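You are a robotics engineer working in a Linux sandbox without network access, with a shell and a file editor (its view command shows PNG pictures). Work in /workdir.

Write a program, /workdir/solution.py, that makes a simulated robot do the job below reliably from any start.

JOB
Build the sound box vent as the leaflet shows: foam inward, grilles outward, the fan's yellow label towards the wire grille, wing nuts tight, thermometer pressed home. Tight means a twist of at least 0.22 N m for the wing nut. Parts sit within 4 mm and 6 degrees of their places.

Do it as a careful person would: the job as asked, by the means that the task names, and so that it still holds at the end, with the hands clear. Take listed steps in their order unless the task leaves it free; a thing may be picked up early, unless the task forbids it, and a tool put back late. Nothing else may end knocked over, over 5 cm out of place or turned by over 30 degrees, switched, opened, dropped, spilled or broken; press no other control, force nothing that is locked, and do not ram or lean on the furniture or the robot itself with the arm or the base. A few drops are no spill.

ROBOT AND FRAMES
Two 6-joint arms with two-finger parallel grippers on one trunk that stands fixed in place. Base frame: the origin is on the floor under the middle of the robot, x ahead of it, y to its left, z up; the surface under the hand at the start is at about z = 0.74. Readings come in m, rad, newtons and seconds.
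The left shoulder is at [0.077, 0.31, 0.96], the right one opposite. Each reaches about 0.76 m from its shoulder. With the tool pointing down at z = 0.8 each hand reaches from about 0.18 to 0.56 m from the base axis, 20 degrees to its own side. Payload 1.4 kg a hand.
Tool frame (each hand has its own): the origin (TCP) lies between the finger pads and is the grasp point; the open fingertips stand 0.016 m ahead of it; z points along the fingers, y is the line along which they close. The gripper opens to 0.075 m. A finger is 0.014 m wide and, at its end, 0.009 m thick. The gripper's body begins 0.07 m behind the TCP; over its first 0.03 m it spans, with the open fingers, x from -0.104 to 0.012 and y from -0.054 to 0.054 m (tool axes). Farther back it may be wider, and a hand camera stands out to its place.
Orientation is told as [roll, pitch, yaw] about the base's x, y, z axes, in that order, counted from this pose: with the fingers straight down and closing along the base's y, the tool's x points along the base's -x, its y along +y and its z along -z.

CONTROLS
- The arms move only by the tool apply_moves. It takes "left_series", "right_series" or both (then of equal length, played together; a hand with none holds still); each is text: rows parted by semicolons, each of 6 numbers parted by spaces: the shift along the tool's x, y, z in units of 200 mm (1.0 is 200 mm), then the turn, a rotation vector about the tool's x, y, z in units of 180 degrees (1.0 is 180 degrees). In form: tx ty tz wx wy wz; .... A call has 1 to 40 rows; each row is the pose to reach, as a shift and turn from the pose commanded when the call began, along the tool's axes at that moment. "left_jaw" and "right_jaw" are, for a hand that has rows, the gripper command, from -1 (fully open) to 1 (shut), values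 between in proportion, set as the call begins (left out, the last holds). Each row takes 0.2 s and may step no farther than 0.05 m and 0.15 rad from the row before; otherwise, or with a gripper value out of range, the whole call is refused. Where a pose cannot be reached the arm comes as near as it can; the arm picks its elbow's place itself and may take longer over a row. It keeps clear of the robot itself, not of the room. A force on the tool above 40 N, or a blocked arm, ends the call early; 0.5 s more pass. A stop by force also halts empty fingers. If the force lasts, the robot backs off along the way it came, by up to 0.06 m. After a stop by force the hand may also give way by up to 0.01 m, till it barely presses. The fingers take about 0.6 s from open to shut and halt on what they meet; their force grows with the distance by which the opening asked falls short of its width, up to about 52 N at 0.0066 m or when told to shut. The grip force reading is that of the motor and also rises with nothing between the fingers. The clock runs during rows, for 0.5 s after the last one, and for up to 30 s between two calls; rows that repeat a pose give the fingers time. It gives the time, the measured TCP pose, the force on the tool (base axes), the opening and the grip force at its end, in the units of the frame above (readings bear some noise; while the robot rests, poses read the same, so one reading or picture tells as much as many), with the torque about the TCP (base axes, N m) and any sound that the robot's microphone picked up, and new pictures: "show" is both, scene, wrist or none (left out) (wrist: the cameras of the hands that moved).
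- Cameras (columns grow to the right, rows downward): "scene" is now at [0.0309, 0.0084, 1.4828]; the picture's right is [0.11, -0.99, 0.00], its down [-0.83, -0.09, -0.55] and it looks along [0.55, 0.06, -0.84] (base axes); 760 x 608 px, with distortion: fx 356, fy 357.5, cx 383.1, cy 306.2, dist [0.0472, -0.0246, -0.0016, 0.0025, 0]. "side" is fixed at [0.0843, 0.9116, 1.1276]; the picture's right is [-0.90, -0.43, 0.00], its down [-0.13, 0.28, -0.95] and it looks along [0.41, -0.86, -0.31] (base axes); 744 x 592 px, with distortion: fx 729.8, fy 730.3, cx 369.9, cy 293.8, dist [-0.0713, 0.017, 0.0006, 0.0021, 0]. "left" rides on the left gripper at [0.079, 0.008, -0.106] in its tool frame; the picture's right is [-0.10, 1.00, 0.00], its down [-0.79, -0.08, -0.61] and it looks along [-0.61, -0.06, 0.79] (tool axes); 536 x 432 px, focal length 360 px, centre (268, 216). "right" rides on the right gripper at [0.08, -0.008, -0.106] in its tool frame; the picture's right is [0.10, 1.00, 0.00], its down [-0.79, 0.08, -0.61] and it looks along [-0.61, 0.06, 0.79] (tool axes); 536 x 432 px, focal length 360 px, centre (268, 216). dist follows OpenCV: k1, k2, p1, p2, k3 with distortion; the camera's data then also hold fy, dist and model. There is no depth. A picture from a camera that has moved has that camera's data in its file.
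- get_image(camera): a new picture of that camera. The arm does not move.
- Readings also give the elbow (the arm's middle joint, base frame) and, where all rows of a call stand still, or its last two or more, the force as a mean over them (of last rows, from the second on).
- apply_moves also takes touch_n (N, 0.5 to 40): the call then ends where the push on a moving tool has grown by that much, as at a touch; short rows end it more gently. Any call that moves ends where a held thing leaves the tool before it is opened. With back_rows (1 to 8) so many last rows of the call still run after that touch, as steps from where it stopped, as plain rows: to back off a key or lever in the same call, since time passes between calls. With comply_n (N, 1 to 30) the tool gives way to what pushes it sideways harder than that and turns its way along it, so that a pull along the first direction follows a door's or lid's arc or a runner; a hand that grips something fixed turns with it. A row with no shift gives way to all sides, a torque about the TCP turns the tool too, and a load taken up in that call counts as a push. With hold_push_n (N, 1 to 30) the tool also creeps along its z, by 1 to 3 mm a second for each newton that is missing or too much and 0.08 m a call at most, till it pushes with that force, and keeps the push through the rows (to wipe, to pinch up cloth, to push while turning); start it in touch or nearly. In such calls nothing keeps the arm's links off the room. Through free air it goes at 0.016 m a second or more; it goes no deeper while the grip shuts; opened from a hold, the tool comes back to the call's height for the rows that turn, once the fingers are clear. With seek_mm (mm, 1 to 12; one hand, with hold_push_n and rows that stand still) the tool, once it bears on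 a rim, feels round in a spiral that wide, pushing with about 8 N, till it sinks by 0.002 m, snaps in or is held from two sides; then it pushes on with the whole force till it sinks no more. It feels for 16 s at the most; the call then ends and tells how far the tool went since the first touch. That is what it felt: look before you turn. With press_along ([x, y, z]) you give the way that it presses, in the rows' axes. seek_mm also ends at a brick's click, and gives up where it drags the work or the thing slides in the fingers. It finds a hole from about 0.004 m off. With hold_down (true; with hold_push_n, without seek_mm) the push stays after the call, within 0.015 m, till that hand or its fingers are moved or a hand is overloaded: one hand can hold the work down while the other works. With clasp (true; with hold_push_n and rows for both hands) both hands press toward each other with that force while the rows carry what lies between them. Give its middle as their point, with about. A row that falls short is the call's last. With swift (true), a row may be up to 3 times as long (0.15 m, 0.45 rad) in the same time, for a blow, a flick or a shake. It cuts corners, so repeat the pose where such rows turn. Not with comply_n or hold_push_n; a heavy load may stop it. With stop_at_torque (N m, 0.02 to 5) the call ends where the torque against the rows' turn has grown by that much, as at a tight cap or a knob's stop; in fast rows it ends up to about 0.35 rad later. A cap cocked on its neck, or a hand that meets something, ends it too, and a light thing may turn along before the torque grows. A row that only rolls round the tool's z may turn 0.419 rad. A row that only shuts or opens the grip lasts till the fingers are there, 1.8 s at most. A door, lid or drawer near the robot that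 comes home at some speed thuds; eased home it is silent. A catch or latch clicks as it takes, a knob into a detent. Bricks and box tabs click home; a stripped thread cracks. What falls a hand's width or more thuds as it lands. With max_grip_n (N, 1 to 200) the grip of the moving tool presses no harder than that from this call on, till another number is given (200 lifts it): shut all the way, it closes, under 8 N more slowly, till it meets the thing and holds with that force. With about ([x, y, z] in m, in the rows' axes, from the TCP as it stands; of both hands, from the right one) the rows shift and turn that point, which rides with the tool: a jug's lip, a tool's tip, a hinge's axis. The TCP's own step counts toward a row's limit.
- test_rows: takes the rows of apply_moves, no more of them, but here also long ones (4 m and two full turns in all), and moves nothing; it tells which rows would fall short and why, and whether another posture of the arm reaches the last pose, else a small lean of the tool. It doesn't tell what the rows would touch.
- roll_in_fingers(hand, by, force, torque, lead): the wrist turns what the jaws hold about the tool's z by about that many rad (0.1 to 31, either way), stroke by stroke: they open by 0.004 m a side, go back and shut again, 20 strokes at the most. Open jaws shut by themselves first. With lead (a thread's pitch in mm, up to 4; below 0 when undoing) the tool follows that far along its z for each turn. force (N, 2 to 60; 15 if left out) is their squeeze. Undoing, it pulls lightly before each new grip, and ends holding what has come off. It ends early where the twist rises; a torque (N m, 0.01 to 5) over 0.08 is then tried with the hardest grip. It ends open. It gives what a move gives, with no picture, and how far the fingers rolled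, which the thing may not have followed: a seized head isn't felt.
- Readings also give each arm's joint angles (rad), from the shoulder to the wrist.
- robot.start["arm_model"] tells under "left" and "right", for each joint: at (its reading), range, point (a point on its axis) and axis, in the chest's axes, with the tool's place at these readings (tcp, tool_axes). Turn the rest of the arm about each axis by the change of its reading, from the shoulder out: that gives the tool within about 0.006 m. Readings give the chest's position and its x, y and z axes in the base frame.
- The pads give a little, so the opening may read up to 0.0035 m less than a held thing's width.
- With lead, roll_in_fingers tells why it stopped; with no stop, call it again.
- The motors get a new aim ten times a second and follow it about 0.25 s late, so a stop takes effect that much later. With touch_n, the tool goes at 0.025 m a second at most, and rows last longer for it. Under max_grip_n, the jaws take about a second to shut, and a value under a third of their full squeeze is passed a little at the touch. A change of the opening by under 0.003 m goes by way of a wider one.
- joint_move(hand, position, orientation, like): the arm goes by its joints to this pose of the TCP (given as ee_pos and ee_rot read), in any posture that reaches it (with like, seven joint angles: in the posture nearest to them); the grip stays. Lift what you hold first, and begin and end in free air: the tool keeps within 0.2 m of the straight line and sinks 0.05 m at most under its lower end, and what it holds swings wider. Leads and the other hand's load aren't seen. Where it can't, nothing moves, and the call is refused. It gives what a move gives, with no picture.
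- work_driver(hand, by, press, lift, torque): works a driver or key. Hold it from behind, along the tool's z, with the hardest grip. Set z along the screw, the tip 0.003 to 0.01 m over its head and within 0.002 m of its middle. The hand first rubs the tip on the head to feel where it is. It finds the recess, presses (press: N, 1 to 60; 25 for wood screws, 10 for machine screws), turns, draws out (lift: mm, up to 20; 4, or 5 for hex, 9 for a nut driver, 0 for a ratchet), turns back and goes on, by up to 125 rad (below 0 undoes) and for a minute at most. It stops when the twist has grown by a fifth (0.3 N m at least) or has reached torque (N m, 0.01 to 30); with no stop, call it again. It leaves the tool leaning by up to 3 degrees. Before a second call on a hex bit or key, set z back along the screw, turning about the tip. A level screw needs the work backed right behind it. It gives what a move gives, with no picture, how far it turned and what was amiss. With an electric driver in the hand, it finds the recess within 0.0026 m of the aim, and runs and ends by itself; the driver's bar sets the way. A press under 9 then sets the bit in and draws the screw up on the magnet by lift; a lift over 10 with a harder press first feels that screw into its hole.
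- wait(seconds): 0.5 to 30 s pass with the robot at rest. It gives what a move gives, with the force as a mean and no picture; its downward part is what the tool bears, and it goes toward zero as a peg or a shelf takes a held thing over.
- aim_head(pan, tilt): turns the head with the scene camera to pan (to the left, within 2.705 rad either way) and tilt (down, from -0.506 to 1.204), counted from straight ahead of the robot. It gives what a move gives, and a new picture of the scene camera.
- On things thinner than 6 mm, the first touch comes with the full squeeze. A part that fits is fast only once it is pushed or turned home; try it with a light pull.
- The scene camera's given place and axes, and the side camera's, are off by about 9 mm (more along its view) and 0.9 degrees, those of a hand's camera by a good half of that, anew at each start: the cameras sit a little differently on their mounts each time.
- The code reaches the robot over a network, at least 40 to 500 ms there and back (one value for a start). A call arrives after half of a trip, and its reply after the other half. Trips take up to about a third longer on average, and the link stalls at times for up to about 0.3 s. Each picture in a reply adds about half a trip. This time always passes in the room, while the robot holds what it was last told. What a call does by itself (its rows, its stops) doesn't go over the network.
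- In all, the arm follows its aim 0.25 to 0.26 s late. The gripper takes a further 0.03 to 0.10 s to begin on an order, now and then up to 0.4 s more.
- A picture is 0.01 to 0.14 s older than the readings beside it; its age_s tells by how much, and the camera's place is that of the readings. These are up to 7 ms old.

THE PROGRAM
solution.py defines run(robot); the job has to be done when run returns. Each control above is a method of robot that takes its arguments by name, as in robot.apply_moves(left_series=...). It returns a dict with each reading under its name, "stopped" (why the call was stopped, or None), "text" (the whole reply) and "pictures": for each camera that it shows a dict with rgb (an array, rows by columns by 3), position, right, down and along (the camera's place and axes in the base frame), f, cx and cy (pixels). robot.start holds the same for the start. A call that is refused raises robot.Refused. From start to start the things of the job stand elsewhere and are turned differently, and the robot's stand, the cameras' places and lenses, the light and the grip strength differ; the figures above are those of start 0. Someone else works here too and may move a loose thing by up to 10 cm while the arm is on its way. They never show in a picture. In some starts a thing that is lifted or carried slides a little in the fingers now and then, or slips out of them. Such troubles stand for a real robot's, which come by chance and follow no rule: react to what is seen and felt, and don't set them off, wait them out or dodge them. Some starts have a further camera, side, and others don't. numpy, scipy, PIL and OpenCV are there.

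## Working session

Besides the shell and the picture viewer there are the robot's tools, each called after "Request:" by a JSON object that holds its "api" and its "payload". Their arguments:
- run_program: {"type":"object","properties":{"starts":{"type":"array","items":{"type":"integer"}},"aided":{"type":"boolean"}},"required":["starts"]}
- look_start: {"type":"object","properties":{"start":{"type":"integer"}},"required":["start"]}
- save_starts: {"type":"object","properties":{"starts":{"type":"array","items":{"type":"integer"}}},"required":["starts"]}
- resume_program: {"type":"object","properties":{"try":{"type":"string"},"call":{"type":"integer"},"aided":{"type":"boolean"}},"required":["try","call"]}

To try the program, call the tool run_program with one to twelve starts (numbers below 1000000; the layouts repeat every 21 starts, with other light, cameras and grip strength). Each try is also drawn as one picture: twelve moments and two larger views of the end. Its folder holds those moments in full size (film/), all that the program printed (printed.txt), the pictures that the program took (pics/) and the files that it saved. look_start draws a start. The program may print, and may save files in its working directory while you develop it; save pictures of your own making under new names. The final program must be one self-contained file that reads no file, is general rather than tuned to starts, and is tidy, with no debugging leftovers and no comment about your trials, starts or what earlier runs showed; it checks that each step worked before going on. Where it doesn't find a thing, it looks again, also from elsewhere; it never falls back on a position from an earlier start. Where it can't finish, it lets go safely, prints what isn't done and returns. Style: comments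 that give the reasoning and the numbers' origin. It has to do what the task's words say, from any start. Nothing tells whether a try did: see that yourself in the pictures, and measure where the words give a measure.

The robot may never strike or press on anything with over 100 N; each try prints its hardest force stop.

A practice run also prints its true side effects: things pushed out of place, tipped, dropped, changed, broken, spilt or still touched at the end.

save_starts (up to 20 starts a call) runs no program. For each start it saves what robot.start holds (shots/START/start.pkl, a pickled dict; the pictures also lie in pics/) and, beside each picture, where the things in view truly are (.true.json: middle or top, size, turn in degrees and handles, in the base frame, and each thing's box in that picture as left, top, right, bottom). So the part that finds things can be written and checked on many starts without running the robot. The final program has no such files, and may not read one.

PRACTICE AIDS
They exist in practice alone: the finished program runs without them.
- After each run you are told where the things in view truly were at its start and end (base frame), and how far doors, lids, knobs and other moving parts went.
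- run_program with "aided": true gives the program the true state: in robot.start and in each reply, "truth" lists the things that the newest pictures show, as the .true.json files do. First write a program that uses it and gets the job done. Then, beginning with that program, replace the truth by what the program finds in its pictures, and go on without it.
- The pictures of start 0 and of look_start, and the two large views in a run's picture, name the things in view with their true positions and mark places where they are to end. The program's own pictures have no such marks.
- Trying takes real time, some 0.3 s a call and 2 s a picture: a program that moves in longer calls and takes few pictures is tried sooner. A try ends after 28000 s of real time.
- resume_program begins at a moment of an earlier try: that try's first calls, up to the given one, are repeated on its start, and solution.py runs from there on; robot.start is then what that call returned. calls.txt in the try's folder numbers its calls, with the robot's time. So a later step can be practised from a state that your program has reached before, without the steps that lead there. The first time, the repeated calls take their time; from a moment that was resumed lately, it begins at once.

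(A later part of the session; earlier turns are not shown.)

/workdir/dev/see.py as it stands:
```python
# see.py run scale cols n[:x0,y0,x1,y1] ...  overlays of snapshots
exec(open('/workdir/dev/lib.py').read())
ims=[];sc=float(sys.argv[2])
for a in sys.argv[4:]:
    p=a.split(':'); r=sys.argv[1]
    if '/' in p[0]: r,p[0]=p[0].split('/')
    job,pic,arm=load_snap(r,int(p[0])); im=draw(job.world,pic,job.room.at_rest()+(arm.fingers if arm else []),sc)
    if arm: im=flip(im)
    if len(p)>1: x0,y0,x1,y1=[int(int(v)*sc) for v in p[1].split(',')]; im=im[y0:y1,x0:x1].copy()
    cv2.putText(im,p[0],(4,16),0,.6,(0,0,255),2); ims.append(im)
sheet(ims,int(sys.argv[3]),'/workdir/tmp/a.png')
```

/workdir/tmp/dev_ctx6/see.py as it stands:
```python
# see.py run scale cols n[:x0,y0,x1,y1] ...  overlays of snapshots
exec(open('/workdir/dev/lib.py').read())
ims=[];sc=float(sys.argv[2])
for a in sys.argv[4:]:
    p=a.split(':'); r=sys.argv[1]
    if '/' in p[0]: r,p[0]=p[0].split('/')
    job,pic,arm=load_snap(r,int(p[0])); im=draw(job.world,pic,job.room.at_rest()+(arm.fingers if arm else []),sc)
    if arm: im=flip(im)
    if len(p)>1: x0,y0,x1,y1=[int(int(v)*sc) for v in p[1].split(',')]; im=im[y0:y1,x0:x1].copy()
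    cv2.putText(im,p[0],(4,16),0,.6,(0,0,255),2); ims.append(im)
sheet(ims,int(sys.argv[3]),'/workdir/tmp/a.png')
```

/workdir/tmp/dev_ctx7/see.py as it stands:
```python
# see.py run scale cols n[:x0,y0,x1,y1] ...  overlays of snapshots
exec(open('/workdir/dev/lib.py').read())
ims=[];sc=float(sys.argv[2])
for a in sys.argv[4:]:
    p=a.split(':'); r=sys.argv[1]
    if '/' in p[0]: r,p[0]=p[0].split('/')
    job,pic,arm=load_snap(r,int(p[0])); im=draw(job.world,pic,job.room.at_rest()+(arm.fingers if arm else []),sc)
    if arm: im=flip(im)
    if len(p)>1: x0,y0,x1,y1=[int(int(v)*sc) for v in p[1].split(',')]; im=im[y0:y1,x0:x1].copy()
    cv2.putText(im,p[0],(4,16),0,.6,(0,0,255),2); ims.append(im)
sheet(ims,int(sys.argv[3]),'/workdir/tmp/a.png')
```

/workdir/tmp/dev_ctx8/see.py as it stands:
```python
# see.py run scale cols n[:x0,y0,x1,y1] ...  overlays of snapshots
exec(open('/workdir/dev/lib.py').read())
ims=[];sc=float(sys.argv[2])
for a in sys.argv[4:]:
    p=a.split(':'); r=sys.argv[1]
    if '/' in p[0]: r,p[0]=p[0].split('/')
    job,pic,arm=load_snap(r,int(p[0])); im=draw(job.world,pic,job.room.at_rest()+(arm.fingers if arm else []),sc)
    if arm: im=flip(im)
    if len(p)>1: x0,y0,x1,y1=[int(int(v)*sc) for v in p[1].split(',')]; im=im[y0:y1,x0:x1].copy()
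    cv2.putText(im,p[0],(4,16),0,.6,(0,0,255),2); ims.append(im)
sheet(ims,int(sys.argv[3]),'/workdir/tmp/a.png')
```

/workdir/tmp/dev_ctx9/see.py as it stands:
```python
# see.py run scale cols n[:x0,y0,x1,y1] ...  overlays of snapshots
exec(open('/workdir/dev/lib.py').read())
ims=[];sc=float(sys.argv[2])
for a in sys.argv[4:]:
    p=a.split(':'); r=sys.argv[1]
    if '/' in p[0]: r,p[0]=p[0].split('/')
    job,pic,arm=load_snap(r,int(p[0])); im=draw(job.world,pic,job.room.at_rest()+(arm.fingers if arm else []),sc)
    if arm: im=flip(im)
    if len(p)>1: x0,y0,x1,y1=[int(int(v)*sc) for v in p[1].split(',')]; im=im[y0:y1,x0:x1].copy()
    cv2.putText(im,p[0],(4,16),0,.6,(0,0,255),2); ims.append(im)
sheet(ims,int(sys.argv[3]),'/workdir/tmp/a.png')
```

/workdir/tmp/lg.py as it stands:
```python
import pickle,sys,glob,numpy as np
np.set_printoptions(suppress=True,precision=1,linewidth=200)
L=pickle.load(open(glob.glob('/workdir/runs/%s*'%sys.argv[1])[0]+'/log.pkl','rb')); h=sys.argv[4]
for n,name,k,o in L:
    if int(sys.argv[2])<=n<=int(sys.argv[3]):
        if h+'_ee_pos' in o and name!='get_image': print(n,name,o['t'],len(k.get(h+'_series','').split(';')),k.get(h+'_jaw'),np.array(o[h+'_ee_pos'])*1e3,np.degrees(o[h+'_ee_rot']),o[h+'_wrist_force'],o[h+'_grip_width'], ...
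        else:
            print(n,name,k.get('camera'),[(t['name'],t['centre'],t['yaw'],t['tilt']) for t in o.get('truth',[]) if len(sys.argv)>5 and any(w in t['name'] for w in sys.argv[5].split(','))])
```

```bash
cd /workdir; for s in 199 201; do echo "#### $s"; grep "== \|TROUBLE\|FAILED\|!!\|Error\|plan " runs/029_start$s/out.txt | cut -c1-150; done
```

```text
#### 199
== step 0  call 0 cpu 1.17 t 0
== step 1  call 4 cpu 48.61 t 4.90
== step 2  call 13 cpu 55.15 t 69.40
  plan drag [417.8 107.5] 0.008 60 ([360.0 107.5 -90.0])
  plan floor ((left [0.0 -74.0 9.0] [0.0 0.0 -1.0] table360,108,-90)) 16.98 2 0
== step 3 (baffle 2) call 27 cpu 59.04 t 100.10
  plan baffle ((left [-19.0 0.0 72.3] [0.0 0.0 -1.0] floor381,59,179)) 3.42 2 0
== step 4 (baffle 1) call 51 cpu 68.61 t 157.40
  plan baffle ((left [-20.5 0.0 84.3] [1.0 0.0 -0.3] table420,375,-20) (left [0.0 0.0 72.3] [0.1 0.0 -1.0] floor354,110,-1)) 14.03 3 -24.00
  TROUBLE the baffle is not where it was 74
  TROUBLE the baffle cannot be reached 87
  TROUBLE the baffle cannot be found 142
  plan baffle ((left [0.0 10.7 47.5] [0.0 -0.7 -0.7] table545,125,0) (left [-19.0 0.0 72.3] [0.4 0.0 -0.9] floor355,111,-1)) 12.50 5 0
  TROUBLE the baffle is not where it was 152
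FAILED 4 ^^^^^^^^^^^
    if s.t > s.cap: raise RuntimeError('step takes too long')
RuntimeError: step takes too long
== step 5 (baffle 0) call 162 cpu 267.92 t 584.20
   !! 185 right hand out of reach, approached as far as the arm can row 40 (row 40: the arm would meet the robot's body; short by 0.008 m and 0.017 ra
   !! 187 right hand out of reach, approached as far as the arm can row 1 (row 1: the arm would meet the robot's body; short by 0.008 m and 0.035 rad)
  plan baffle ((right [-0.2 0.0 72.0] [-0.4 -0.0 -0.9] floor384,160,179)) 2.80 2 0
== step 6 (fan 0) call 216 cpu 312.02 t 724.20
  plan fan ((right [0.0 0.0 55.8] [-0.3 -0.0 -1.0] floor366,10,179)) 3.89 2 0
== step 7 (filter 0) call 249 cpu 323.99 t 787.60
  plan filter ((left [0.0 0.0 73.0] [0.3 0.0 -1.0] floor371,208,-2)) 2.71 2 0
== step 8 (louvre 0) call 270 cpu 329.22 t 831.10
  plan louvre ((left [33.0 1.5 73.0] [0.0 0.0 -1.0] floor426,137,-92) (left [0.0 1.5 73.0] [0.1 0.0 -1.0] floor373,248,-2)) 6.20 3 0
  plan louvre ((left [0.0 1.5 73.0] [0.0 0.0 -1.0] floor373,248,-2)) 2.87 2 0
== step 9 (grille 0) call 320 cpu 343.54 t 925.70
  plan grille ((left [33.0 1.5 73.0] [-0.4 -0.0 -0.9] floor364,-32,178)) 4.07 2 0
== step 10 (0) call 345 cpu 348.53 t 972.40
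  plan wall ((left [-12.0 2.2 73.0] [0.3 0.0 -1.0] floor312,109,-91)) 2.78 2 0
== step 11 (1) call 387 cpu 359.77 t 1066.40
  plan wall ((left [-12.0 2.2 73.0] [0.3 0.0 -1.0] table470,425,120) (left [12.0 2.2 73.0] [-0.3 -0.0 -1.0] floor424,106,89)) 7.15 3 0
  plan wall ((left [12.0 2.2 73.0] [-0.3 -0.0 -1.0] floor424,106,89)) 2.76 2 0
== step 12  call 444 cpu 379.14 t 1188.00
  plan drag [674.9 113.6] 0.008 60 ([550.0 123.6 -91.3])
  plan lid ((left [-3.0 -5.1 29.4] [0.0 0.5 -0.9] table550,124,-91)) 27.74 5 0
   !! 463 stopped stopped in row 20 (left hand): the arm was blocked; the commanded pose is now the measured one
  plan drag [680.3 111.8] 0.008 60 ([550.0 121.8 -91.3])
  plan lid ((left [-3.0 -5.9 29.8] [0.0 0.5 -0.9] table550,122,-91)) 28.20 9 0
   !! 474 stopped stopped in row 29 (left hand): the arm was blocked; the commanded pose is now the measured one
  plan drag [679.7 111.1] 0.008 60 ([550.0 121.1 -91.3])
  plan lid ((left [-3.0 -5.1 29.4] [0.0 0.5 -0.9] table550,121,-91)) 28.46 9 0
  plan drag [681.6 111.4] 0.008 60 ([550.0 121.4 -91.3])
  plan lid ((left [-3.0 -5.9 29.8] [0.0 0.5 -0.9] table550,121,-91)) 28.38 10 0
  plan drag [683.4 110.0] 0.008 60 ([550.0 120.0 -91.3])
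  plan lid ((left [-3.0 -5.9 29.8] [0.0 0.5 -0.9] table550,120,-91)) 28.49 11 0
  plan rake lid left 78 4.86 [684.0 109.6 754.0] [-93.6 -1.3] [0.7 -0.2 -0.7] 10.39
  plan lid ((left [-3.0 0.0 28.0] [0.4 0.0 -0.9] floor370,107,-91)) 3.52 2 0
  TROUBLE the lid does not go home 597
  plan lid ((left [-6.2 0.2 33.0] [0.6 -0.0 -0.8] floor370,107,-91)) 3.61 2 0
FAILED 12 
    if s.t > s.cap: raise RuntimeError('step takes too long')
RuntimeError: step takes too long
  plan lid ((left [-7.7 0.1 33.3] [0.6 -0.0 -0.8] rack529,370,-61)) 2.25 2 0
== end call 613 t 1630.20
#### 201
== step 0  call 0 cpu 1.15 t 0
== step 1  call 4 cpu 44.44 t 4.40
== step 2  call 14 cpu 51.06 t 70.00
  plan drag [461.3 -40.9] 0.008 60 ([405.0 -40.9 -90.0])
  plan floor ((right [0.0 -74.0 9.0] [0.0 0.0 -1.0] table405,-41,-90)) 18.83 2 0
== step 3 (baffle 2) call 29 cpu 55.32 t 102.10
  plan baffle ((left [19.0 0.0 72.3] [-0.4 -0.0 -0.9] floor426,-91,180)) 3.43 2 0
== step 4 (baffle 1) call 53 cpu 67.80 t 158.30
  plan baffle ((left [0.0 0.0 72.3] [-0.3 -0.0 -1.0] floor399,-40,180)) 2.79 2 0
== step 5 (baffle 0) call 77 cpu 78.76 t 207.40
  plan baffle ((left [0.0 0.0 72.3] [0.1 0.0 -1.0] floor427,10,-0)) 3.27 2 0
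== step 6 (fan 0) call 103 cpu 89.02 t 256.40
  plan stand up fan right 15 3.45 [426.4 -298.8 785.8 426.8 -189.0 842.4] [0.2 0.5 -0.9]
  plan pin left [-116.8 -16.5 17.5] -3.20
  plan stand up fan right 14 3.11 [425.3 -281.6 785.8 425.7 -188.9 841.5] [0.2 0.5 -0.9]
  plan pin left [-76.6 -76.9 16.1] -3.04
  plan stand up fan right 13 3.33 [421.8 -281.4 779.8 420.2 -177.9 835.7] [0.5 0.3 -0.8]
  plan pin left [-84.7 -70.1 16.1] -3.08
  plan stand up fan right 15 3.13 [428.8 -261.4 782.0 425.7 -174.3 838.1] [0.2 0.4 -0.9]
  plan pin left [-76.9 -70.4 17.5] -3.02
  plan stand up fan right 16 2.83 [426.4 -269.2 782.0 423.0 -174.6 837.5] [0.2 0.4 -0.9]
  plan pin left [-44.6 -77.2 16.1] -2.86
  plan stand up fan right 16 2.62 [422.8 -265.4 782.0 419.6 -174.4 838.0] [0.2 0.4 -0.9]
  plan pin left [-140.6 -15.0 17.5] -3.32
  plan stand up fan right 18 2.41 [430.6 -264.4 782.4 427.8 -174.0 839.3] [-0.0 0.3 -0.9]
  plan pin left [-138.3 -19.7 17.5] -2.96
  plan stand up fan right 16 2.70 [425.9 -268.6 782.0 422.8 -174.0 837.4] [0.2 0.3 -0.9]
  plan pin left [-68.4 -70.6 17.5] -2.99
FAILED 6 lib/python3.13/contextlib.py", line 141, in __enter__
    if s.t > s.cap: raise RuntimeError('step takes too long')
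RuntimeError: step takes too long
== step 7 (filter 0) call 234 cpu 175.89 t 686.90
  plan filter ((left [0.0 0.0 73.0] [0.4 0.0 -0.9] floor419,69,2)) 3.21 2 0
== step 8 (louvre 0) call 257 cpu 181.86 t 724.50
  plan louvre ((left [0.0 1.5 73.0] [-0.3 -0.0 -1.0] floor367,-63,92) (right [-33.0 1.5 73.0] [0.4 0.0 -0.9] floor418,108,2)) 6.92 8 0
  plan louvre ((right [-33.0 1.5 73.0] [0.4 0.0 -0.9] floor418,109,2)) 3.80 2 0
== step 9 (grille 0) call 304 cpu 198.63 t 818.60
  plan grille ((left [33.0 1.5 73.0] [-0.7 -0.0 -0.7] floor424,-170,-178)) 7.48 2 0
== step 10 (0) call 329 cpu 205.81 t 873.90
  plan wall ((left [-60.0 2.2 73.0] [0.3 0.0 -1.0] floor359,-35,-88)) 3.20 2 0
== step 11 (1) call 366 cpu 217.13 t 957.00
  plan wall ((left [-24.0 2.2 73.0] [0.3 0.0 -1.0] table520,300,100) (left [24.0 2.2 73.0] [-0.5 -0.0 -0.8] floor471,-30,92)) 9.95 4 0
  plan wall ((left [24.0 2.2 73.0] [-0.5 -0.0 -0.8] floor471,-30,92)) 5.15 2 0
== step 12  call 418 cpu 236.19 t 1072.50
  plan drag [701.6 -19.1] 0.008 60 ([595.0 -49.1 -87.5])
  plan rake lid right 7 8.28 [701.6 -19.0 754.1] [-27.4 -4.1] [0.8 0.0 -0.5] 18.22
  plan drag [685.6 -24.6] 0.008 60 ([595.0 -44.6 -87.5])
  plan rake lid right 19 6.64 [685.7 -24.6 754.0] [-41.2 5.3] [0.8 0.1 -0.7] 16.84
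  plan drag [660.5 -24.0] 0.008 60 ([595.0 -44.0 -87.5])
  plan lid ((right [1.1 -4.8 28.9] [-0.3 0.4 -0.9] table595,-44,-87)) 32.93 51 0
  plan drag [663.5 -20.9] 0.008 60 ([595.0 -40.9 -87.4])
  plan lid ((right [-0.9 -5.9 29.7] [-0.1 0.5 -0.9] table595,-41,-87)) 32.93 49 0
  plan drag [664.7 -19.9] 0.008 60 ([600.0 -49.9 -87.4])
  plan lid ((right [-0.9 -5.9 29.7] [-0.1 0.5 -0.9] table600,-50,-87)) 33.27 49 0
  plan rake lid right 30 7.07 [674.8 -15.8 754.1] [-57.2 15.0] [0.7 0.2 -0.7] 19.75
  plan rake lid right 36 6.80 [640.7 -2.1 754.4] [-19.6 -34.5] [0.5 0.7 -0.6] 21.50
  plan lid ((right [11.3 0.0 32.8] [-0.5 0.0 -0.9] floor417,-32,-87)) 9.67 2 12.00
  TROUBLE the fingers did not get the lid 505
  plan rake lid right 38 6.23 [642.3 -22.3 754.2] [-29.7 4.3] [0.6 0.3 -0.7] 19.34
  plan lid ((right [5.1 0.0 34.7] [-0.6 0.0 -0.8] floor417,-32,-87)) 9.65 2 12.00
FAILED 12 790, in lower
    if s.t > s.cap: raise RuntimeError('step takes too long')
RuntimeError: step takes too long
== end call 581 t 1516.90
```

View /workdir/runs/029_start199/film.png

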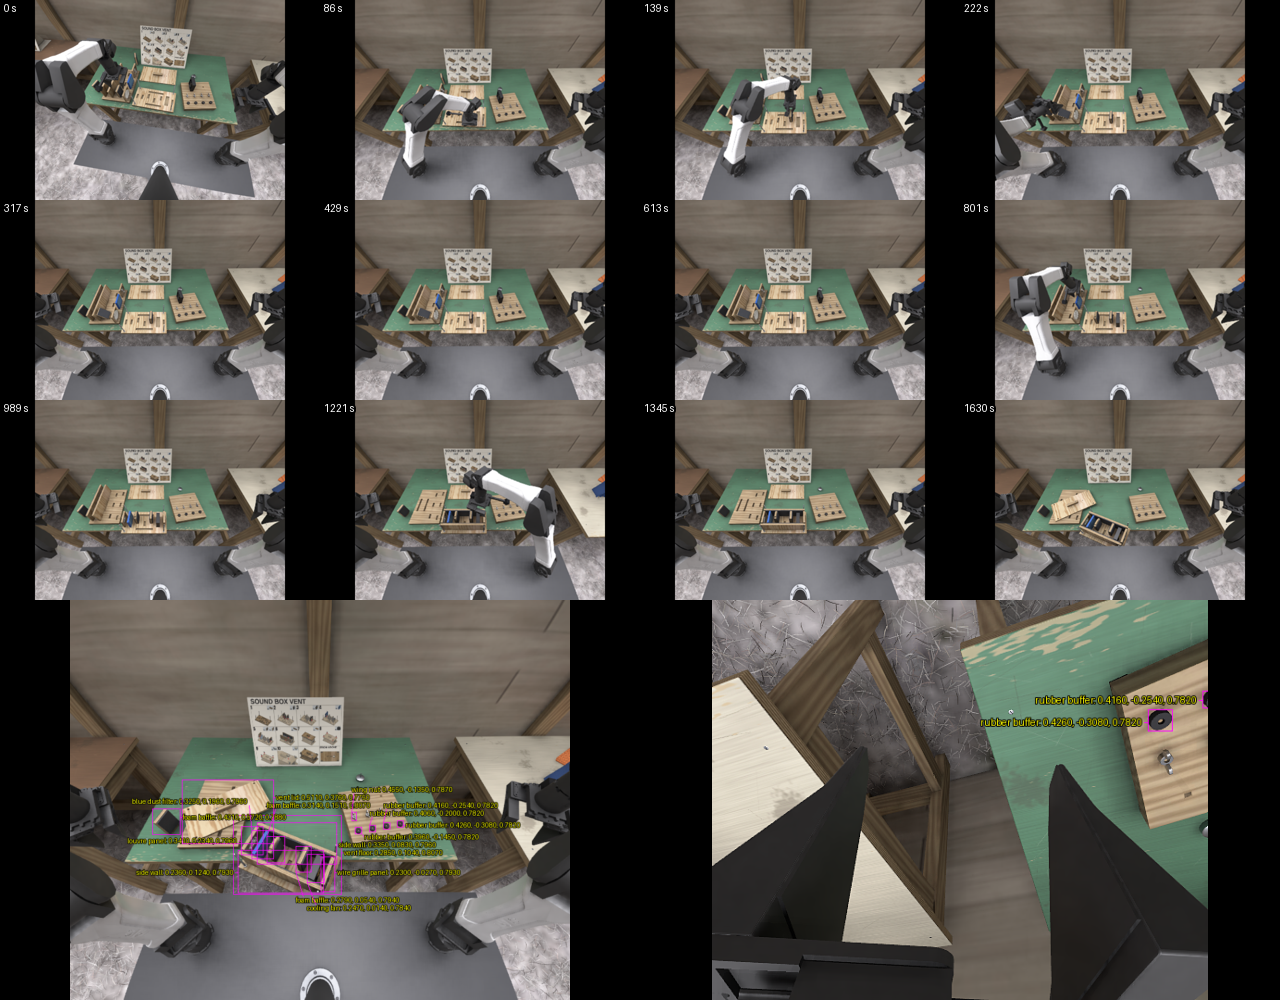

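```bash
cd /workdir; grep "find baffle" runs/029_start199/out.txt | head -3 | cut -c1-190; awk '/== step 4/{f=1} /== step 6/{f=0} f' runs/029_start199/out.txt | sed 's/) ([-0-9. e]*)/)/' | tr '\n' ' ' | sed 's/      @/@/g; s/   \([a-z]\)/\n\1/g' | cut -c1-150 | head -90
```

```text
   find baffle False 2.83 (0.69 1690.37 853.28) (3.08 3.07 3.13 2.53 2.52 1.57 1.93 3.09) 10758 [442.7 568.4 788.0] [0.0 0.0 1.0] -16.37
   find baffle True 2.15 (0.78 513.88 707.65) (2.61 2.65 2.52 0.44 1.23 0.97 1.61 2.61) 7230 [415.0 378.1 796.7] [-0.0 0.0 1.0] 179.75
   find baffle False -0.93 (0.39 -258.60 550.65) (-0.68 0.37 -0.34 -0.54 -0.34 -0.58 -0.62 0.22) 5430 [407.1 350.4 806.1] [0.0 -0.0 1.0] -49.41
== step 4 (baffle 1) call 51 cpu 68.61 t 157.40 
glance left 0.53 0.70 [0.1 3.5 -5.8] [0.6 -0.0 0.0] @53 
find baffle False -1.00 (0 0 0) 873 [455.6 483.5 788.1] [0.0 -1.0 0.0] 153.62 
find baffle False 0.97 (0.43 186.85 284.42) 5504 [757.6 331.9 786.8] [-0.0 0.0 1.0] 19.93 
glance left 0.51 0.70 [7.1 5.1 -4.7] [-0.7 0.2 0.2] @57 
find baffle False 2.70 (0.81 6761.71 4393.42) 6341 [796.2 348.0 788.0] [0.0 0.0 1.0] 17.46
plan baffle ((left [-20.5 0.0 84.3] [1.0 0.0 -0.3] table420,375,-20) (left [0.0 0.0 72.3] [0.1 0.0 -1.0] floor354,110,-1)) 14.03 3 -24.00 
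loosened after 0.44 0.56 
glance left 0.56 0.56 [3.1 3.3 -9.7] [-0.0 0.3 0.2] @59 
confirm baffle 1 0.85 13564.62 0.97 [3.9 -2.3 -0.4] [0.2 0.5 1.1] 
width 0.0195 0.021 grip off [-6.1 3.9 -0.5] [-0.5 -0.6 -0.0] 
glance left 0.55 0.66 [-3.7 1.6 -6.5] [-0.5 -0.5 0.7] @67 
confirm baffle 1 0.85 12334.82 0.99 [8.6 8.5 3.9] [5.6 -2.2 1.0] 
down 4.89 [9.0 1.4 4.9] [1.1 -2.0 -1.4] [-1.4 -0.8 5.0] 
glance left 0.58 0.59 [-1.0 -0.3 -3.4] [-0.1 0.2 0.6] @74 
confirm baffle 1 0.06156 5839.29 0.26 [0.2 2.1 -0.2] [-0.0 -0.1 -2.3] 
confirm baffle 4 0.06489 5726.92 0.26 [1.6 1.5 -0.4] [0.0 -0.2 -3.9]   TROUBLE the baffle is not where it was 74 
glance left 0.49 0.71 [0.8 3.4 -1.5] [0.7 0.2 -0.6] @77 
find baffle False 1.14 (0.21 15861.04 9567.88) 8721 [417.9 393.8 806.0] [-0.0 -0.0 1.0] 177.95 
glance left 0.55 0.67 [0.4 -0.3 -2.1] [-0.0 -0.1 0.2] @79 
find baffle False 0.66 (0.07327 15740.35 9868.85) 8289 [420.9 399.3 806.1] [-0.0 0.0 1.0] 141.35 
glance left 0.50 0.65 [-0.2 0.8 -1.7] [0.1 -0.0 0.1] @81 
find baffle False -0.56 (0.07826 12587.80 9963.70) 7497 [414.5 406.3 805.8] [-0.0 0.0 1.0] 106.60 
find baffle False 1.04 (0.59 1026.54 714.54) 11552 [434.6 416.5 767.5] [-0.3 -0.9 -0.0] 159.97 
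glance left 0.48 0.57 [4.0 1.4 0.3] [-0.1 -0.5 -0.3] @85 
find baffle False 0.60 (0.45 9900.24 6557.76) 6489 [440.8 417.4 768.4] [-0.5 -0.8 -0.2] 149.26 
glance left 0.48 0.52 [-3.3 2.7 0.2] [0.7 -0.2 0.3] @87 
find baffle False 1.53 (0.48 15209.32 13875.93) 5769 [414.7 404.9 771.1] [-1.0 0.0 -0.1] 89.32   TROUBLE the baffle cannot be reached 87 
find rack False 2.82 (0.67 30030.39 14957.91) 2401 [526.7 407.7 748.7] [-0.0 0.0 1.0] -0.49 
find tray False 3.24 (0.79 16148.95 7240.93) 12241 [495.9 -218.6 758.5] [0.0 -0.0 1.0] 9.73 
find floor False 3.33 (0.84 18014.14 9196.22) 8497 [368.9 107.7 806.9] [0.0 -0.0 1.0] -90.94 
find lid False 3.70 (0.87 11304.64 4843.94) 11665 [672.9 115.8 754.2] [-0.0 0.0 1.0] -90.93 
glance left 0.52 0.69 [3.8 -0.1 2.9] [-0.1 -0.6 -0.4] @92 
find baffle False 0.14 (0.31 12262.71 8764.35) 6849 [418.7 419.3 768.6] [0.9 -0.5 -0.0] 60.24 
find baffle False -1.56 (0.20 -248.00 541.89) 11192 [427.8 549.3 788.0] [0.0 0.0 1.0] -88.59 
glance left 0.47 0.56 [1.7 3.6 -7.8] [-0.3 -0.1 -0.1] @96 
find baffle False -0.40 (0.41 1121.11 5303.29) 4257 [439.2 408.7 771.5] [-1.0 -0.1 -0.2] -86.05 
find baffle False -1.68 (0.17 -223.58 485.28) 10976 [426.8 547.6 788.4] [-0.0 0.0 1.0] 90.49 
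find baffle False -1.58 (0.19 -203.37 492.00) 11193 [427.5 547.7 788.3] [-0.0 0.0 1.0] 92.59 
glance left 0.48 0.50 [0.6 6.3 -2.2] [0.1 0.1 0.2] @101 
find baffle False -0.55 (0.39 -27.59 499.84) 1081 [469.1 584.1 766.5] [1.0 0.1 -0.0] 35.66 
glance left 0.59 0.85 [-1.6 -5.0 -0.8] [-0.5 0.1 -0.2] @103 
find baffle False -0.25 (0.17 -83.60 125.77) 668 [543.4 192.5 785.8] [0.1 0.3 1.0] 168.61 
glance left 0.53 0.69 [5.2 2.2 -0.6] [0.4 0.3 0.1] @105 
find baffle False -0.46 (0.39 -2.057e-05 1121.13) 1088 [573.7 473.6 769.8] [0.1 1.0 0.0] -7.96 
glance left 0.44 0.71 [1.5 -3.5 -0.8] [-0.3 0.5 0.3] @107 
find baffle False -0.63 (0.04672 -119.78 1452.13) 1444 [746.1 188.7 802.3] [0.0 -0.1 1.0] 108.04 
loosened after 0.49 0.49 
glance left 0.55 0.49 [4.4 4.0 -0.4] [0.4 0.3 0.2] @109 
find baffle False 0.11 (0.40 7444.01 8465.39) 1512 [629.1 455.1 806.7] [0.2 -0.1 1.0] -179.07 
glance left 0.46 0.69 [-2.0 -2.3 2.0] [-0.5 0.7 -0.2] @111 
find baffle True -1.05 (0.15 -5197.22 7130.28) 952 [425.8 107.5 794.3] [0.0 -0.0 1.0] 88.90 
glance left 0.51 0.66 [6.1 1.1 -2.2] [0.5 0.2 0.2] @113 
find baffle False -0.99 (0.02397 -167.01 271.80) 720 [929.3 306.1 787.6] [0.1 -0.0 1.0] 4.93 
loosened after 0.33 0.35 
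glance left 0.59 0.33 [6.8 1.7 0.7] [-0.1 0.3 0.3] @115 
find baffle False -0.88 (0.01985 -305.97 198.61) 432 [782.6 506.0 754.7] [-1.0 -0.1 0.2] -27.27 
glance left 0.39 0.74 [3.1 -12.3 2.2] [-0.5 0.5 0.0] @117 
find baffle False 1.42 (0.70 -902.07 4243.01) 1728 [542.5 -122.3 829.5] [0.1 -0.2 1.0] 163.12 
glance right 0.54 0.76 [-7.5 0.7 1.0] [-1.4 0.8 1.4] @120 
find baffle False 0.01751 (0.45 -883.44 1182.57) 1441 [608.2 -127.6 789.3] [0.1 0.1 1.0] -0.47 
glance left 0.44 0.75 [6.4 0.3 -2.4] [-0.1 0.2 0.3] @123 
find baffle False 0.33 (0.15 1082.99 722.53) 1800 [846.7 77.0 788.9] [0.1 -0.0 1.0] -176.51 
glance left 0.40 0.84 [2.8 -3.1 -0.9] [-0.4 0.1 -0.1] @125 
find baffle False 0.29 (0.0478 3439.51 2901.86) 2448 [840.9 146.6 764.9] [0.7 -0.7 -0.0] 52.93 
glance right 0.56 0.75 [-2.8 -8.4 -2.8] [-0.1 -0.3 0.4] @128 
find baffle False -0.27 (0.28 -2026.27 4261.70) 1368 [407.7 -38.7 816.8] [-0.0 0.1 1.0] 150.74 
glance right 0.55 0.75 [-5.2 -0.8 1.2] [-0.9 0.5 0.6] @130 
find baffle False 0.05205 (0.60 -3752.02 13566.88) 3384 [561.7 -182.1 835.8] [0.1 0.1 -1.0] 172.13 
glance right 0.58 0.84 [-4.9 3.8 3.3] [-0.6 0.5 -0.1] @132 
find baffle False 0.45 (0.15 2011.77 1852.11) 3240 [853.4 -72.2 775.9] [0.9 -0.4 0.0] -90.31 
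glance right 0.55 0.84 [0.7 -1.1 1.0] [0.3 0.3 0.1] @134 
find baffle False 0.51 (0.13 2923.77 1970.51) 2449 [851.2 -66.2 773.5] [1.0 0.0 -0.1] -138.45 
glance right 0.58 0.87 [0.3 2.1 1.5] [-0.4 0.8 -0.1] @136 
find baffle False 0.71 (0.22 1684.01 1547.19) 2665 [839.1 -62.2 775.2] [0.6 0.8 0.0] 127.95 
glance right 0.61 0.83 [6.4 3.1 -2.2] [-0.1 0.2 -0.3] @138 
find baffle False -1.05 (0.14 -1795.89 2485.31) 648 [525.1 -446.4 795.4] [-0.2 0.3 0.9] -174.28 
glance right 0.59 0.92 [-3.3 2.5 -1.2] [-0.1 -0.1 -0.1] @140 
find baffle False -1.52 (0.0992 -4301.97 4184.23) 432 [623.4 -412.0 794.8] [-0.0 0.0 1.0] 113.61 
loosened after 0 0 
glance right 0.61 0 [0.0 0.0 0.0] [0.0 0.0 0.0] @142 
find baffle False -2.03 (0.0005641 -5319.94 3172.69) 360 [821.8 -406.6 794.9] [-0.1 0.1 1.0] 151.85   TROUBLE the baffle cannot be found 142 
glance left 0.61 0.59 [-2.9 1.8 -1.1] [0.7 0.1 -0.2] @146 
find baffle False 1.09 (0.24 13932.16 9145.94) 7208 [421.3 421.0 806.1] [-0.0 0.0 1.0] 179.01 
glance left 0.59 0.64 [-0.6 0.2 -0.2] [0.1 0.4 -0.2] @148 
find baffle False 0.72 (0.40 12570.77 6939.15) 6993 [419.5 419.3 768.9] [0.0 -1.0 0.0] 2.47 
loosened after 0.49 0.49 
glance left 0.57 0.49 [-1.7 -0.6 -0.7] [0.2 0.0 0.5] @150 
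find baffle False 1.22 (0.52 16944.36 7957.03) 5409 [422.4 421.4 769.4] [-0.0 -1.0 -0.0] -0.75
plan baffle ((left [0.0 10.7 47.5] [0.0 -0.7 -0.7] table545,125,0) (left [-19.0 0.0 72.3] [0.4 0.0 -0.9] floor355,111,-1)) 12.50 5 0 
```

```bash
cd /workdir; export OMP_NUM_THREADS=1; python dev/see.py 029_start199 1 3 59 67 74 77 87 150; python tmp/lg.py 029_start199 58 76 left
```

```text
58 apply_moves 191.8 16 -0.6605190859475203 [764.4 345.5 832.9] [ -1.2 -64.1  -5.9] [-1.3, 0.1, 0.4] 0.0617  []
59 get_image left []
60 apply_moves 194.2 3 None [782.5 344.5 834.6] [  0.5 -66.2  -6.5] [-4.1, -0.6, 2.0] 0.0617  []
61 apply_moves 195.5 3 None [780.4 345.1 815.2] [  0.7 -66.2  -6.3] [0.2, 0.1, 1.2] 0.0617  []
62 apply_moves 196.5 2 None [784.3 344.6 818.8] [  1.9 -67.4  -7.9] [-2.2, 0.0, 1.7] 0.0617  []
63 apply_moves 197.6 2 None [782.4 349.  816.9] [  1.4 -66.8  -6.7] [1.4, 0.2, -0.4] 0.0617  []
64 apply_moves 199.1 2 1.0 [781.8 349.4 816.7] [  1.1 -66.7  -6.2] [2.8, -1.3, 0.5] 0.0195  []
65 apply_moves 200.3 3 None [781.4 349.2 825.5] [  0.8 -66.3  -5.9] [3.8, -0.2, -2.4] 0.0195  []
66 apply_moves 209.3 40 1.0 [396.9 377.2 847.5] [-13.5 -67.2  -7.3] [0.3, 1.0, 0.7] 0.0195  []
67 get_image left []
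68 apply_moves 211.8 2 None [397.5 381.8 844.3] [-22.  -66.   -0.5] [-0.5, -1.7, 1.3] 0.0195  []
69 apply_moves 212.9 2 None [396.  380.9 848.6] [-21.5 -65.9  -1.5] [1.1, -0.8, -1.7] 0.0195  []
70 apply_moves 214.8 6 None [399.8 379.2 842.8] [-21.9 -67.7  -2.2] [-1.4, -0.8, 5.0] 0.0195  []
71 apply_moves 215.6 1 None [400.3 378.7 842.6] [-21.7 -67.9  -2.6] [-0.6, -0.8, 0.6] 0.0195  []
72 apply_moves 216.9 2 -0.18666666666666676 [400.3 379.  842.8] [-21.6 -67.9  -2.7] [-0.9, 0.0, 0.6] 0.0444  []
73 apply_moves 218.5 4 None [400.6 379.5 876. ] [-21.3 -68.   -2.9] [0.7, -0.7, -1.3] 0.0444  []
74 get_image left []
75 apply_moves 221.7 5 None [400.3 378.4 919.1] [-20.4 -68.4  -3.8] [0.5, 0.0, -1.3] 0.0444  []
76 apply_moves 227.2 23 -1.0 [389.5 322.9 898.3] [  5.  -14.3  58.1] [-2.8, 1.2, -0.4] 0.0748  []
```

View /workdir/tmp/a.png

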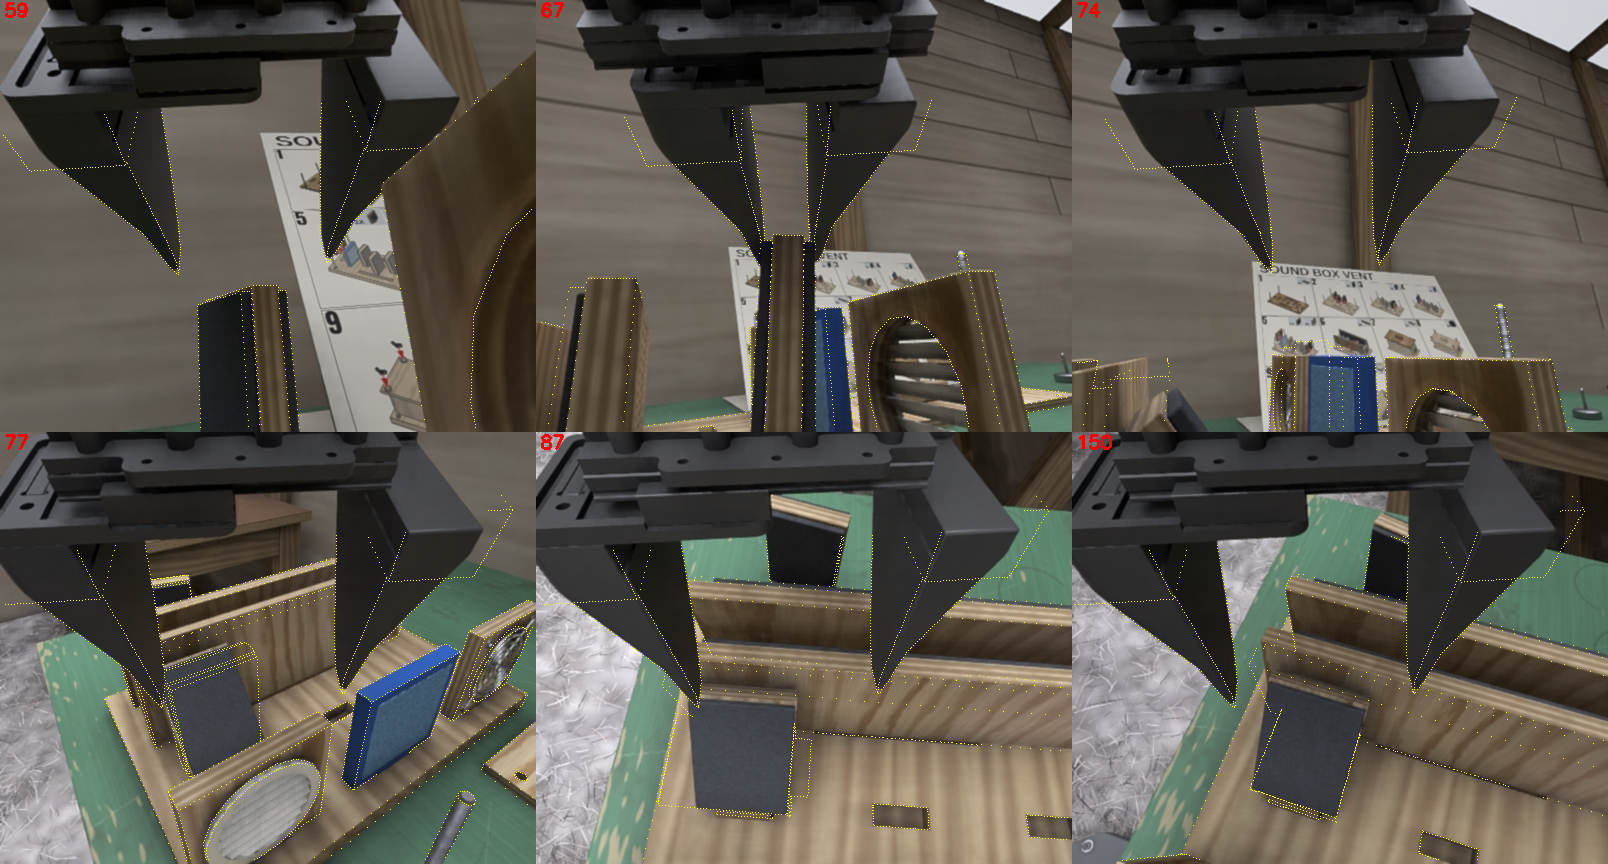

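```bash
cd /workdir; cat > tmp/sl.sh <<'EOF'
#!/bin/bash
# sl.sh run from to [grep -v pattern]
awk "/== step $2 /{f=1} /== step $3 /{f=0} f" /workdir/runs/$1/out.txt | sed 's/) ([-0-9. e]*)/)/' | tr '\n' '~' | sed 's/~      @/ @/g' | tr '~' '\n' | sed 's/^ *//' | grep -v "${4:-zzzz}" | cut -c1-${W:-130}
EOF
chmod +x tmp/sl.sh; tmp/sl.sh 029_start199 5 6 | tail -22; tmp/sl.sh 029_start199 12 13 "^find\|loosened\|File\|~~\|\^\^" | head -110
```

```text
glance left 0.59 0.70 [2.2 -1.5 -0.6] [0.0 -0.2 0.0] @184
confirm baffle 1 0.68 32416.97 0.89 [-0.0 2.6 -1.8] [1.8 0.1 0.2]
!! 185 right hand out of reach, approached as far as the arm can row 40 (row 40: the arm would meet the robot's body; short by 0.0
!! 187 right hand out of reach, approached as far as the arm can row 1 (row 1: the arm would meet the robot's body; short by 0.008
glance right 0.51 0.82 [3.1 4.2 9.9] [-0.3 0.5 -1.0] @189
met 0.59
glance right 0.55 0.82 [-1.3 0.9 1.2] [0.3 -0.0 -0.4] @192
met 0.56
width 0.0197 0.021 grip off [0.1 -0.4 0.4] [0.2 -0.0 0.2]
plan baffle ((right [-0.2 0.0 72.0] [-0.4 -0.0 -0.9] floor384,160,179)) 2.80 2 0
glance right 0.55 0.74 [5.3 -0.7 1.5] [-0.7 0.1 -0.3] @202
confirm baffle 1 0.70 11879.73 0.93 [0.9 0.1 0.3] [-0.0 0.2 0.3]
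aim [-0.8 -2.8 -4.2] [-0.4 -0.6 -0.2]
aim [1.8 0.4 -1.4] [0.2 0.0 0.4]
aim [2.6 3.2 2.4] [0.5 0.2 0.4]
down 9.07 [-1.4 -2.5 11.3] [-0.5 7.4 0.4] [-0.4 -0.7 1.2]
down 2.96 [-3.1 -0.9 5.2] [0.6 7.3 -0.2] [-0.6 3.6 2.4]
down 0.23 [11.4 -4.1 0.4] [-0.8 0.4 0.2] [-2.2 -5.1 0.6]
down -0.08874 [4.1 -4.3 -0.1] [-0.5 -0.1 0.4] [-3.0 -3.9 0.6]
glance right 0.61 0.76 [2.0 3.0 2.7] [-0.5 0.1 0.0] @216
confirm baffle 1 0.73 6554.31 0.88 [0.4 -1.3 0.6] [0.9 0.6 0.4]
lies [0.4 -1.3 0.6] [0.9 0.6 0.4]
== step 12  call 444 cpu 379.14 t 1188.00
glance left 0.65 0.76 [1.6 0.8 0.2] [0.4 -0.2 0.3] @446
inspect baffle (0.78 0.78) [0.1 0.5 -0.7] [0.2 0.1 0.2]
inspect baffle (0.68 0.68) [-0.0 -0.4 0.9] [-0.3 -0.0 0.2]
inspect fan (0.32 0.33) [0.0 0.2 -0.0] [-0.2 0.4 0.0]
inspect filter (0.46 0.39) [-0.2 -0.7 -0.7] [-0.5 -0.3 -0.2]
inspect louvre (0.58 0.58) [0.3 0.5 0.5] [0.6 -0.4 -0.1]
inspect grille (0 0) [0.0 0.0 0.0] [0.0 0.0 0.0]
inspect wall (0.89 0.89) [-0.0 0.1 -0.0] [0.0 -0.3 -0.0]
inspect wall (0.87 0.87) [-0.1 -0.3 -0.1] [-0.2 1.3 -0.2]
glance left 0.62 0.66 [1.2 2.3 4.6] [-0.1 -0.1 -0.3] @448
inspect fan (0.31 0.32) [0.7 0.3 -0.9] [0.8 -0.8 -0.1]
inspect grille (0.75 0.76) [0.3 -0.4 0.4] [-0.3 -0.2 -0.2]
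glance left 0.65 0.67 [2.9 -0.3 0.2] [0.1 0.1 0.1] @450
inspect fan (0.39 0.41) [0.6 0.3 -0.3] [0.8 -0.2 -0.1]
glance right 0.69 0.67 [-1.1 -3.4 -0.4] [0.2 0.7 0.2] @453
inspect fan (0.74 0.76) [0.1 0.5 -0.4] [0.7 0.3 -0.5]
glance left 0.47 0.77 [9.0 -1.1 0.0] [-0.1 0.4 0.1] @456
plan drag [674.9 113.6] 0.008 60 ([550.0 123.6 -91.3])
plan lid ((left [-3.0 -5.1 29.4] [0.0 0.5 -0.9] table550,124,-91)) 27.74 5 0
glance left 0.34 0.78 [-3.6 10.4 -0.3] [0.0 0.4 0.0] @458
confirm lid 1 0.79 92937.74 0.98 [0.1 0.1 0.0] [-0.1 0.0 0.1]
!! 463 stopped stopped in row 20 (left hand): the arm was blocked; the commanded pose is now the measured one
glance left 0.39 0.88 [6.3 1.7 1.9] [-0.1 0.8 -0.6] @467
plan drag [680.3 111.8] 0.008 60 ([550.0 121.8 -91.3])
plan lid ((left [-3.0 -5.9 29.8] [0.0 0.5 -0.9] table550,122,-91)) 28.20 9 0
glance left 0.37 0.83 [-3.2 9.4 -0.1] [-0.1 -0.3 -0.2] @469
confirm lid 1 0.83 89419.00 0.98 [0.0 0.0 0.0] [-0.0 0.0 -0.0]
!! 474 stopped stopped in row 29 (left hand): the arm was blocked; the commanded pose is now the measured one
glance left 0.51 0.85 [3.9 -2.4 0.7] [-0.1 0.3 0.2] @478
plan drag [679.7 111.1] 0.008 60 ([550.0 121.1 -91.3])
plan lid ((left [-3.0 -5.1 29.4] [0.0 0.5 -0.9] table550,121,-91)) 28.46 9 0
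glance left 0.38 0.79 [-2.6 14.1 -10.2] [1.0 0.5 0.2] @480
confirm lid 1 0.79 84428.69 0.98 [0.0 0.0 0.0] [-0.0 -0.0 -0.1]
glance left 0.18 0.01858 [0.0 0.0 0.0] [0.0 0.0 0.0] @483
glance left 0.47 0.91 [4.0 -0.6 1.2] [-0.0 0.5 -0.3] @487
plan drag [681.6 111.4] 0.008 60 ([550.0 121.4 -91.3])
plan lid ((left [-3.0 -5.9 29.8] [0.0 0.5 -0.9] table550,121,-91)) 28.38 10 0
glance left 0.32 0.81 [-3.1 17.8 2.2] [-0.4 -0.2 0.2] @489
confirm lid 1 0.81 97663.83 0.98 [-0.0 0.0 0.0] [-0.0 -0.0 -0.0]
glance left 0.45 0.69 [7.3 -1.3 2.0] [-0.2 0.5 -0.0] @495
plan drag [683.4 110.0] 0.008 60 ([550.0 120.0 -91.3])
plan lid ((left [-3.0 -5.9 29.8] [0.0 0.5 -0.9] table550,120,-91)) 28.49 11 0
glance left 0.38 0.82 [-1.3 14.0 -0.7] [0.0 0.4 0.5] @497
confirm lid 1 0.82 91527.00 0.98 [0.0 0.0 0.0] [-0.0 0.0 0.0]
glance left 0.42 0.72 [9.1 -0.9 3.2] [-0.2 0.5 0.0] @503
plan rake lid left 78 4.86 [684.0 109.6 754.0] [-93.6 -1.3] [0.7 -0.2 -0.7] 10.39
glance left 0.50 0.72 [-1.1 6.1 -2.8] [-0.2 0.1 0.4] @505
confirm lid 1 0.73 80887.53 0.98 [-0.0 0.1 -0.0] [-0.0 0.0 0.2]
stroked [1.6 -21.6 1.5] [3.1 -1.0 -1.2]
glance left 0.48 0.71 [6.4 0.0 2.9] [0.1 -0.0 -0.1] @513
plan lid ((left [-3.0 0.0 28.0] [0.4 0.0 -0.9] floor370,107,-91)) 3.52 2 0
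glance left 0.41 0.79 [-6.3 12.4 0.1] [0.0 0.1 0.3] @515
confirm lid 1 0.78 88092.66 0.97 [0.0 0.0 0.0] [-0.0 0.0 -0.0]
width 0.0213 0.0204 grip off [6.7 -7.6 -6.9] [1.6 0.8 0.3]
glance left 0.51 0.005305 [0.0 0.0 0.0] [0.0 0.0 0.0] @524
confirm lid 1 0.34 101428.61 0.93 [0.3 0.2 0.3] [0.2 1.0 0.4]
confirm lid 4 0.69 100608.52 0.94 [1.8 0.0 2.3] [0.2 8.5 0.7]
glance right 0.53 0.09591 [0.0 0.0 0.0] [0.0 0.0 0.0] @527
confirm lid 1 0.73 33024.02 0.97 [-0.6 -0.6 2.4] [0.5 0.6 -0.1]
aim [2.7 6.0 -5.4] [0.7 -2.5 0.3]
aim [1.9 4.6 -5.1] [0.6 -2.0 0.6]
aim [0.3 3.9 -2.9] [0.3 -1.6 0.2]
down 25.45 [-3.6 2.8 25.5] [0.7 1.1 0.3] [-0.8 1.6 2.7]
down 20.82 [1.9 8.5 20.8] [3.7 -1.2 -0.4] [-5.6 3.3 16.1]
glance right 0.55 0.10 [0.0 0.0 0.0] [0.0 0.0 0.0] @539
confirm lid 1 0.59 34589.29 0.97 [-3.5 -0.1 -2.0] [0.3 4.4 -0.4]
aim [-3.5 3.8 -7.1] [-0.4 -2.0 -0.4]
aim [-2.1 1.5 -4.1] [-0.1 -0.9 -0.3]
aim [-0.6 1.8 -2.2] [-0.1 -0.7 -0.1]
down 26.62 [-1.3 0.0 26.6] [0.4 0.0 -0.1] [-0.6 2.3 2.4]
down 26.50 [-1.3 1.0 26.5] [0.7 -0.1 0.1] [-1.8 4.8 27.2]
aim [0.3 2.2 -4.3] [0.1 -0.6 -0.5]
aim [1.2 -0.3 0.8] [0.1 0.1 0.1]
aim [-2.2 1.6 -1.1] [-0.4 -0.1 -0.3]
down 30.25 [1.3 -2.0 30.3] [-0.3 -1.0 0.2] [0.0 6.8 3.0]
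down 25.09 [-1.2 10.2 25.1] [1.4 0.6 -0.0] [0.0 1.4 0.3]
down 24.66 [1.3 14.7 24.7] [3.2 -0.1 -0.0] [-6.2 5.6 18.6]
glance right 0.54 0.07674 [0.0 0.0 0.0] [0.0 0.0 0.0] @561
confirm lid 1 0.73 32243.64 0.97 [-0.5 -0.7 2.7] [-0.1 2.0 -0.4]
aim [-1.7 -1.5 0.3] [-0.3 -0.3 0.2]
aim [0.4 0.7 -1.5] [0.1 -0.6 0.3]
aim [1.6 -1.4 2.4] [0.3 -0.1 0.5]
down 30.84 [-0.7 4.8 30.8] [2.0 -0.6 -0.0] [-0.3 0.1 3.3]
down 29.14 [-3.7 8.0 29.1] [2.0 0.4 -0.3] [1.7 3.3 4.1]
aim [0.9 0.1 -1.5] [0.1 -0.2 0.1]
aim [0.2 -0.5 0.5] [0.2 0.1 0.0]
down 30.49 [-0.8 4.3 30.5] [1.1 -0.2 0.1] [-1.5 0.1 4.0]
down 29.13 [-3.3 8.5 29.1] [2.7 -0.2 -0.8] [1.0 2.4 4.1]
glance right 0.55 0.08083 [0.0 0.0 0.0] [0.0 0.0 0.0] @580
confirm lid 1 0.76 31832.77 0.96 [-0.4 -0.0 0.5] [-0.0 0.1 -0.0]
aim [2.3 -0.3 -0.3] [0.3 0.0 0.3]
aim [-0.4 0.2 -1.0] [-0.1 -0.1 -0.1]
down 32.61 [0.1 -0.1 32.6] [0.2 0.0 -0.1] [-0.6 0.8 5.4]
down 33.80 [0.8 12.5 33.8] [2.8 -2.7 -0.0] [0.9 2.2 4.6]
aim [0.9 -0.1 0.0] [0.0 -0.1 0.1]
aim [0.7 1.5 -1.9] [0.2 -0.2 0.0]
aim [1.1 -0.1 -1.2] [0.0 -0.1 -0.1]
down 31.98 [-0.2 0.3 32.0] [0.5 -0.0 0.0] [2.3 2.1 6.9]
down 32.27 [-0.2 7.2 32.3] [2.4 -2.0 -0.6] [0.7 1.7 5.4]
TROUBLE the lid does not go home 597
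plan lid ((left [-6.2 0.2 33.0] [0.6 -0.0 -0.8] floor370,107,-91)) 3.61 2 0
glance left 0.51 0.75 [-0.3 -2.2 -1.1] [0.5 0.0 -0.1] @601
confirm lid 1 0.70 91346.77 0.90 [1.3 -0.3 -0.2] [-0.1 -0.0 -0.5]
FAILED 12 
arm.follow(arm.route(goal, self.room.obstacles([arm.held], self.other(arm))), jaw=arm.jaw)
```

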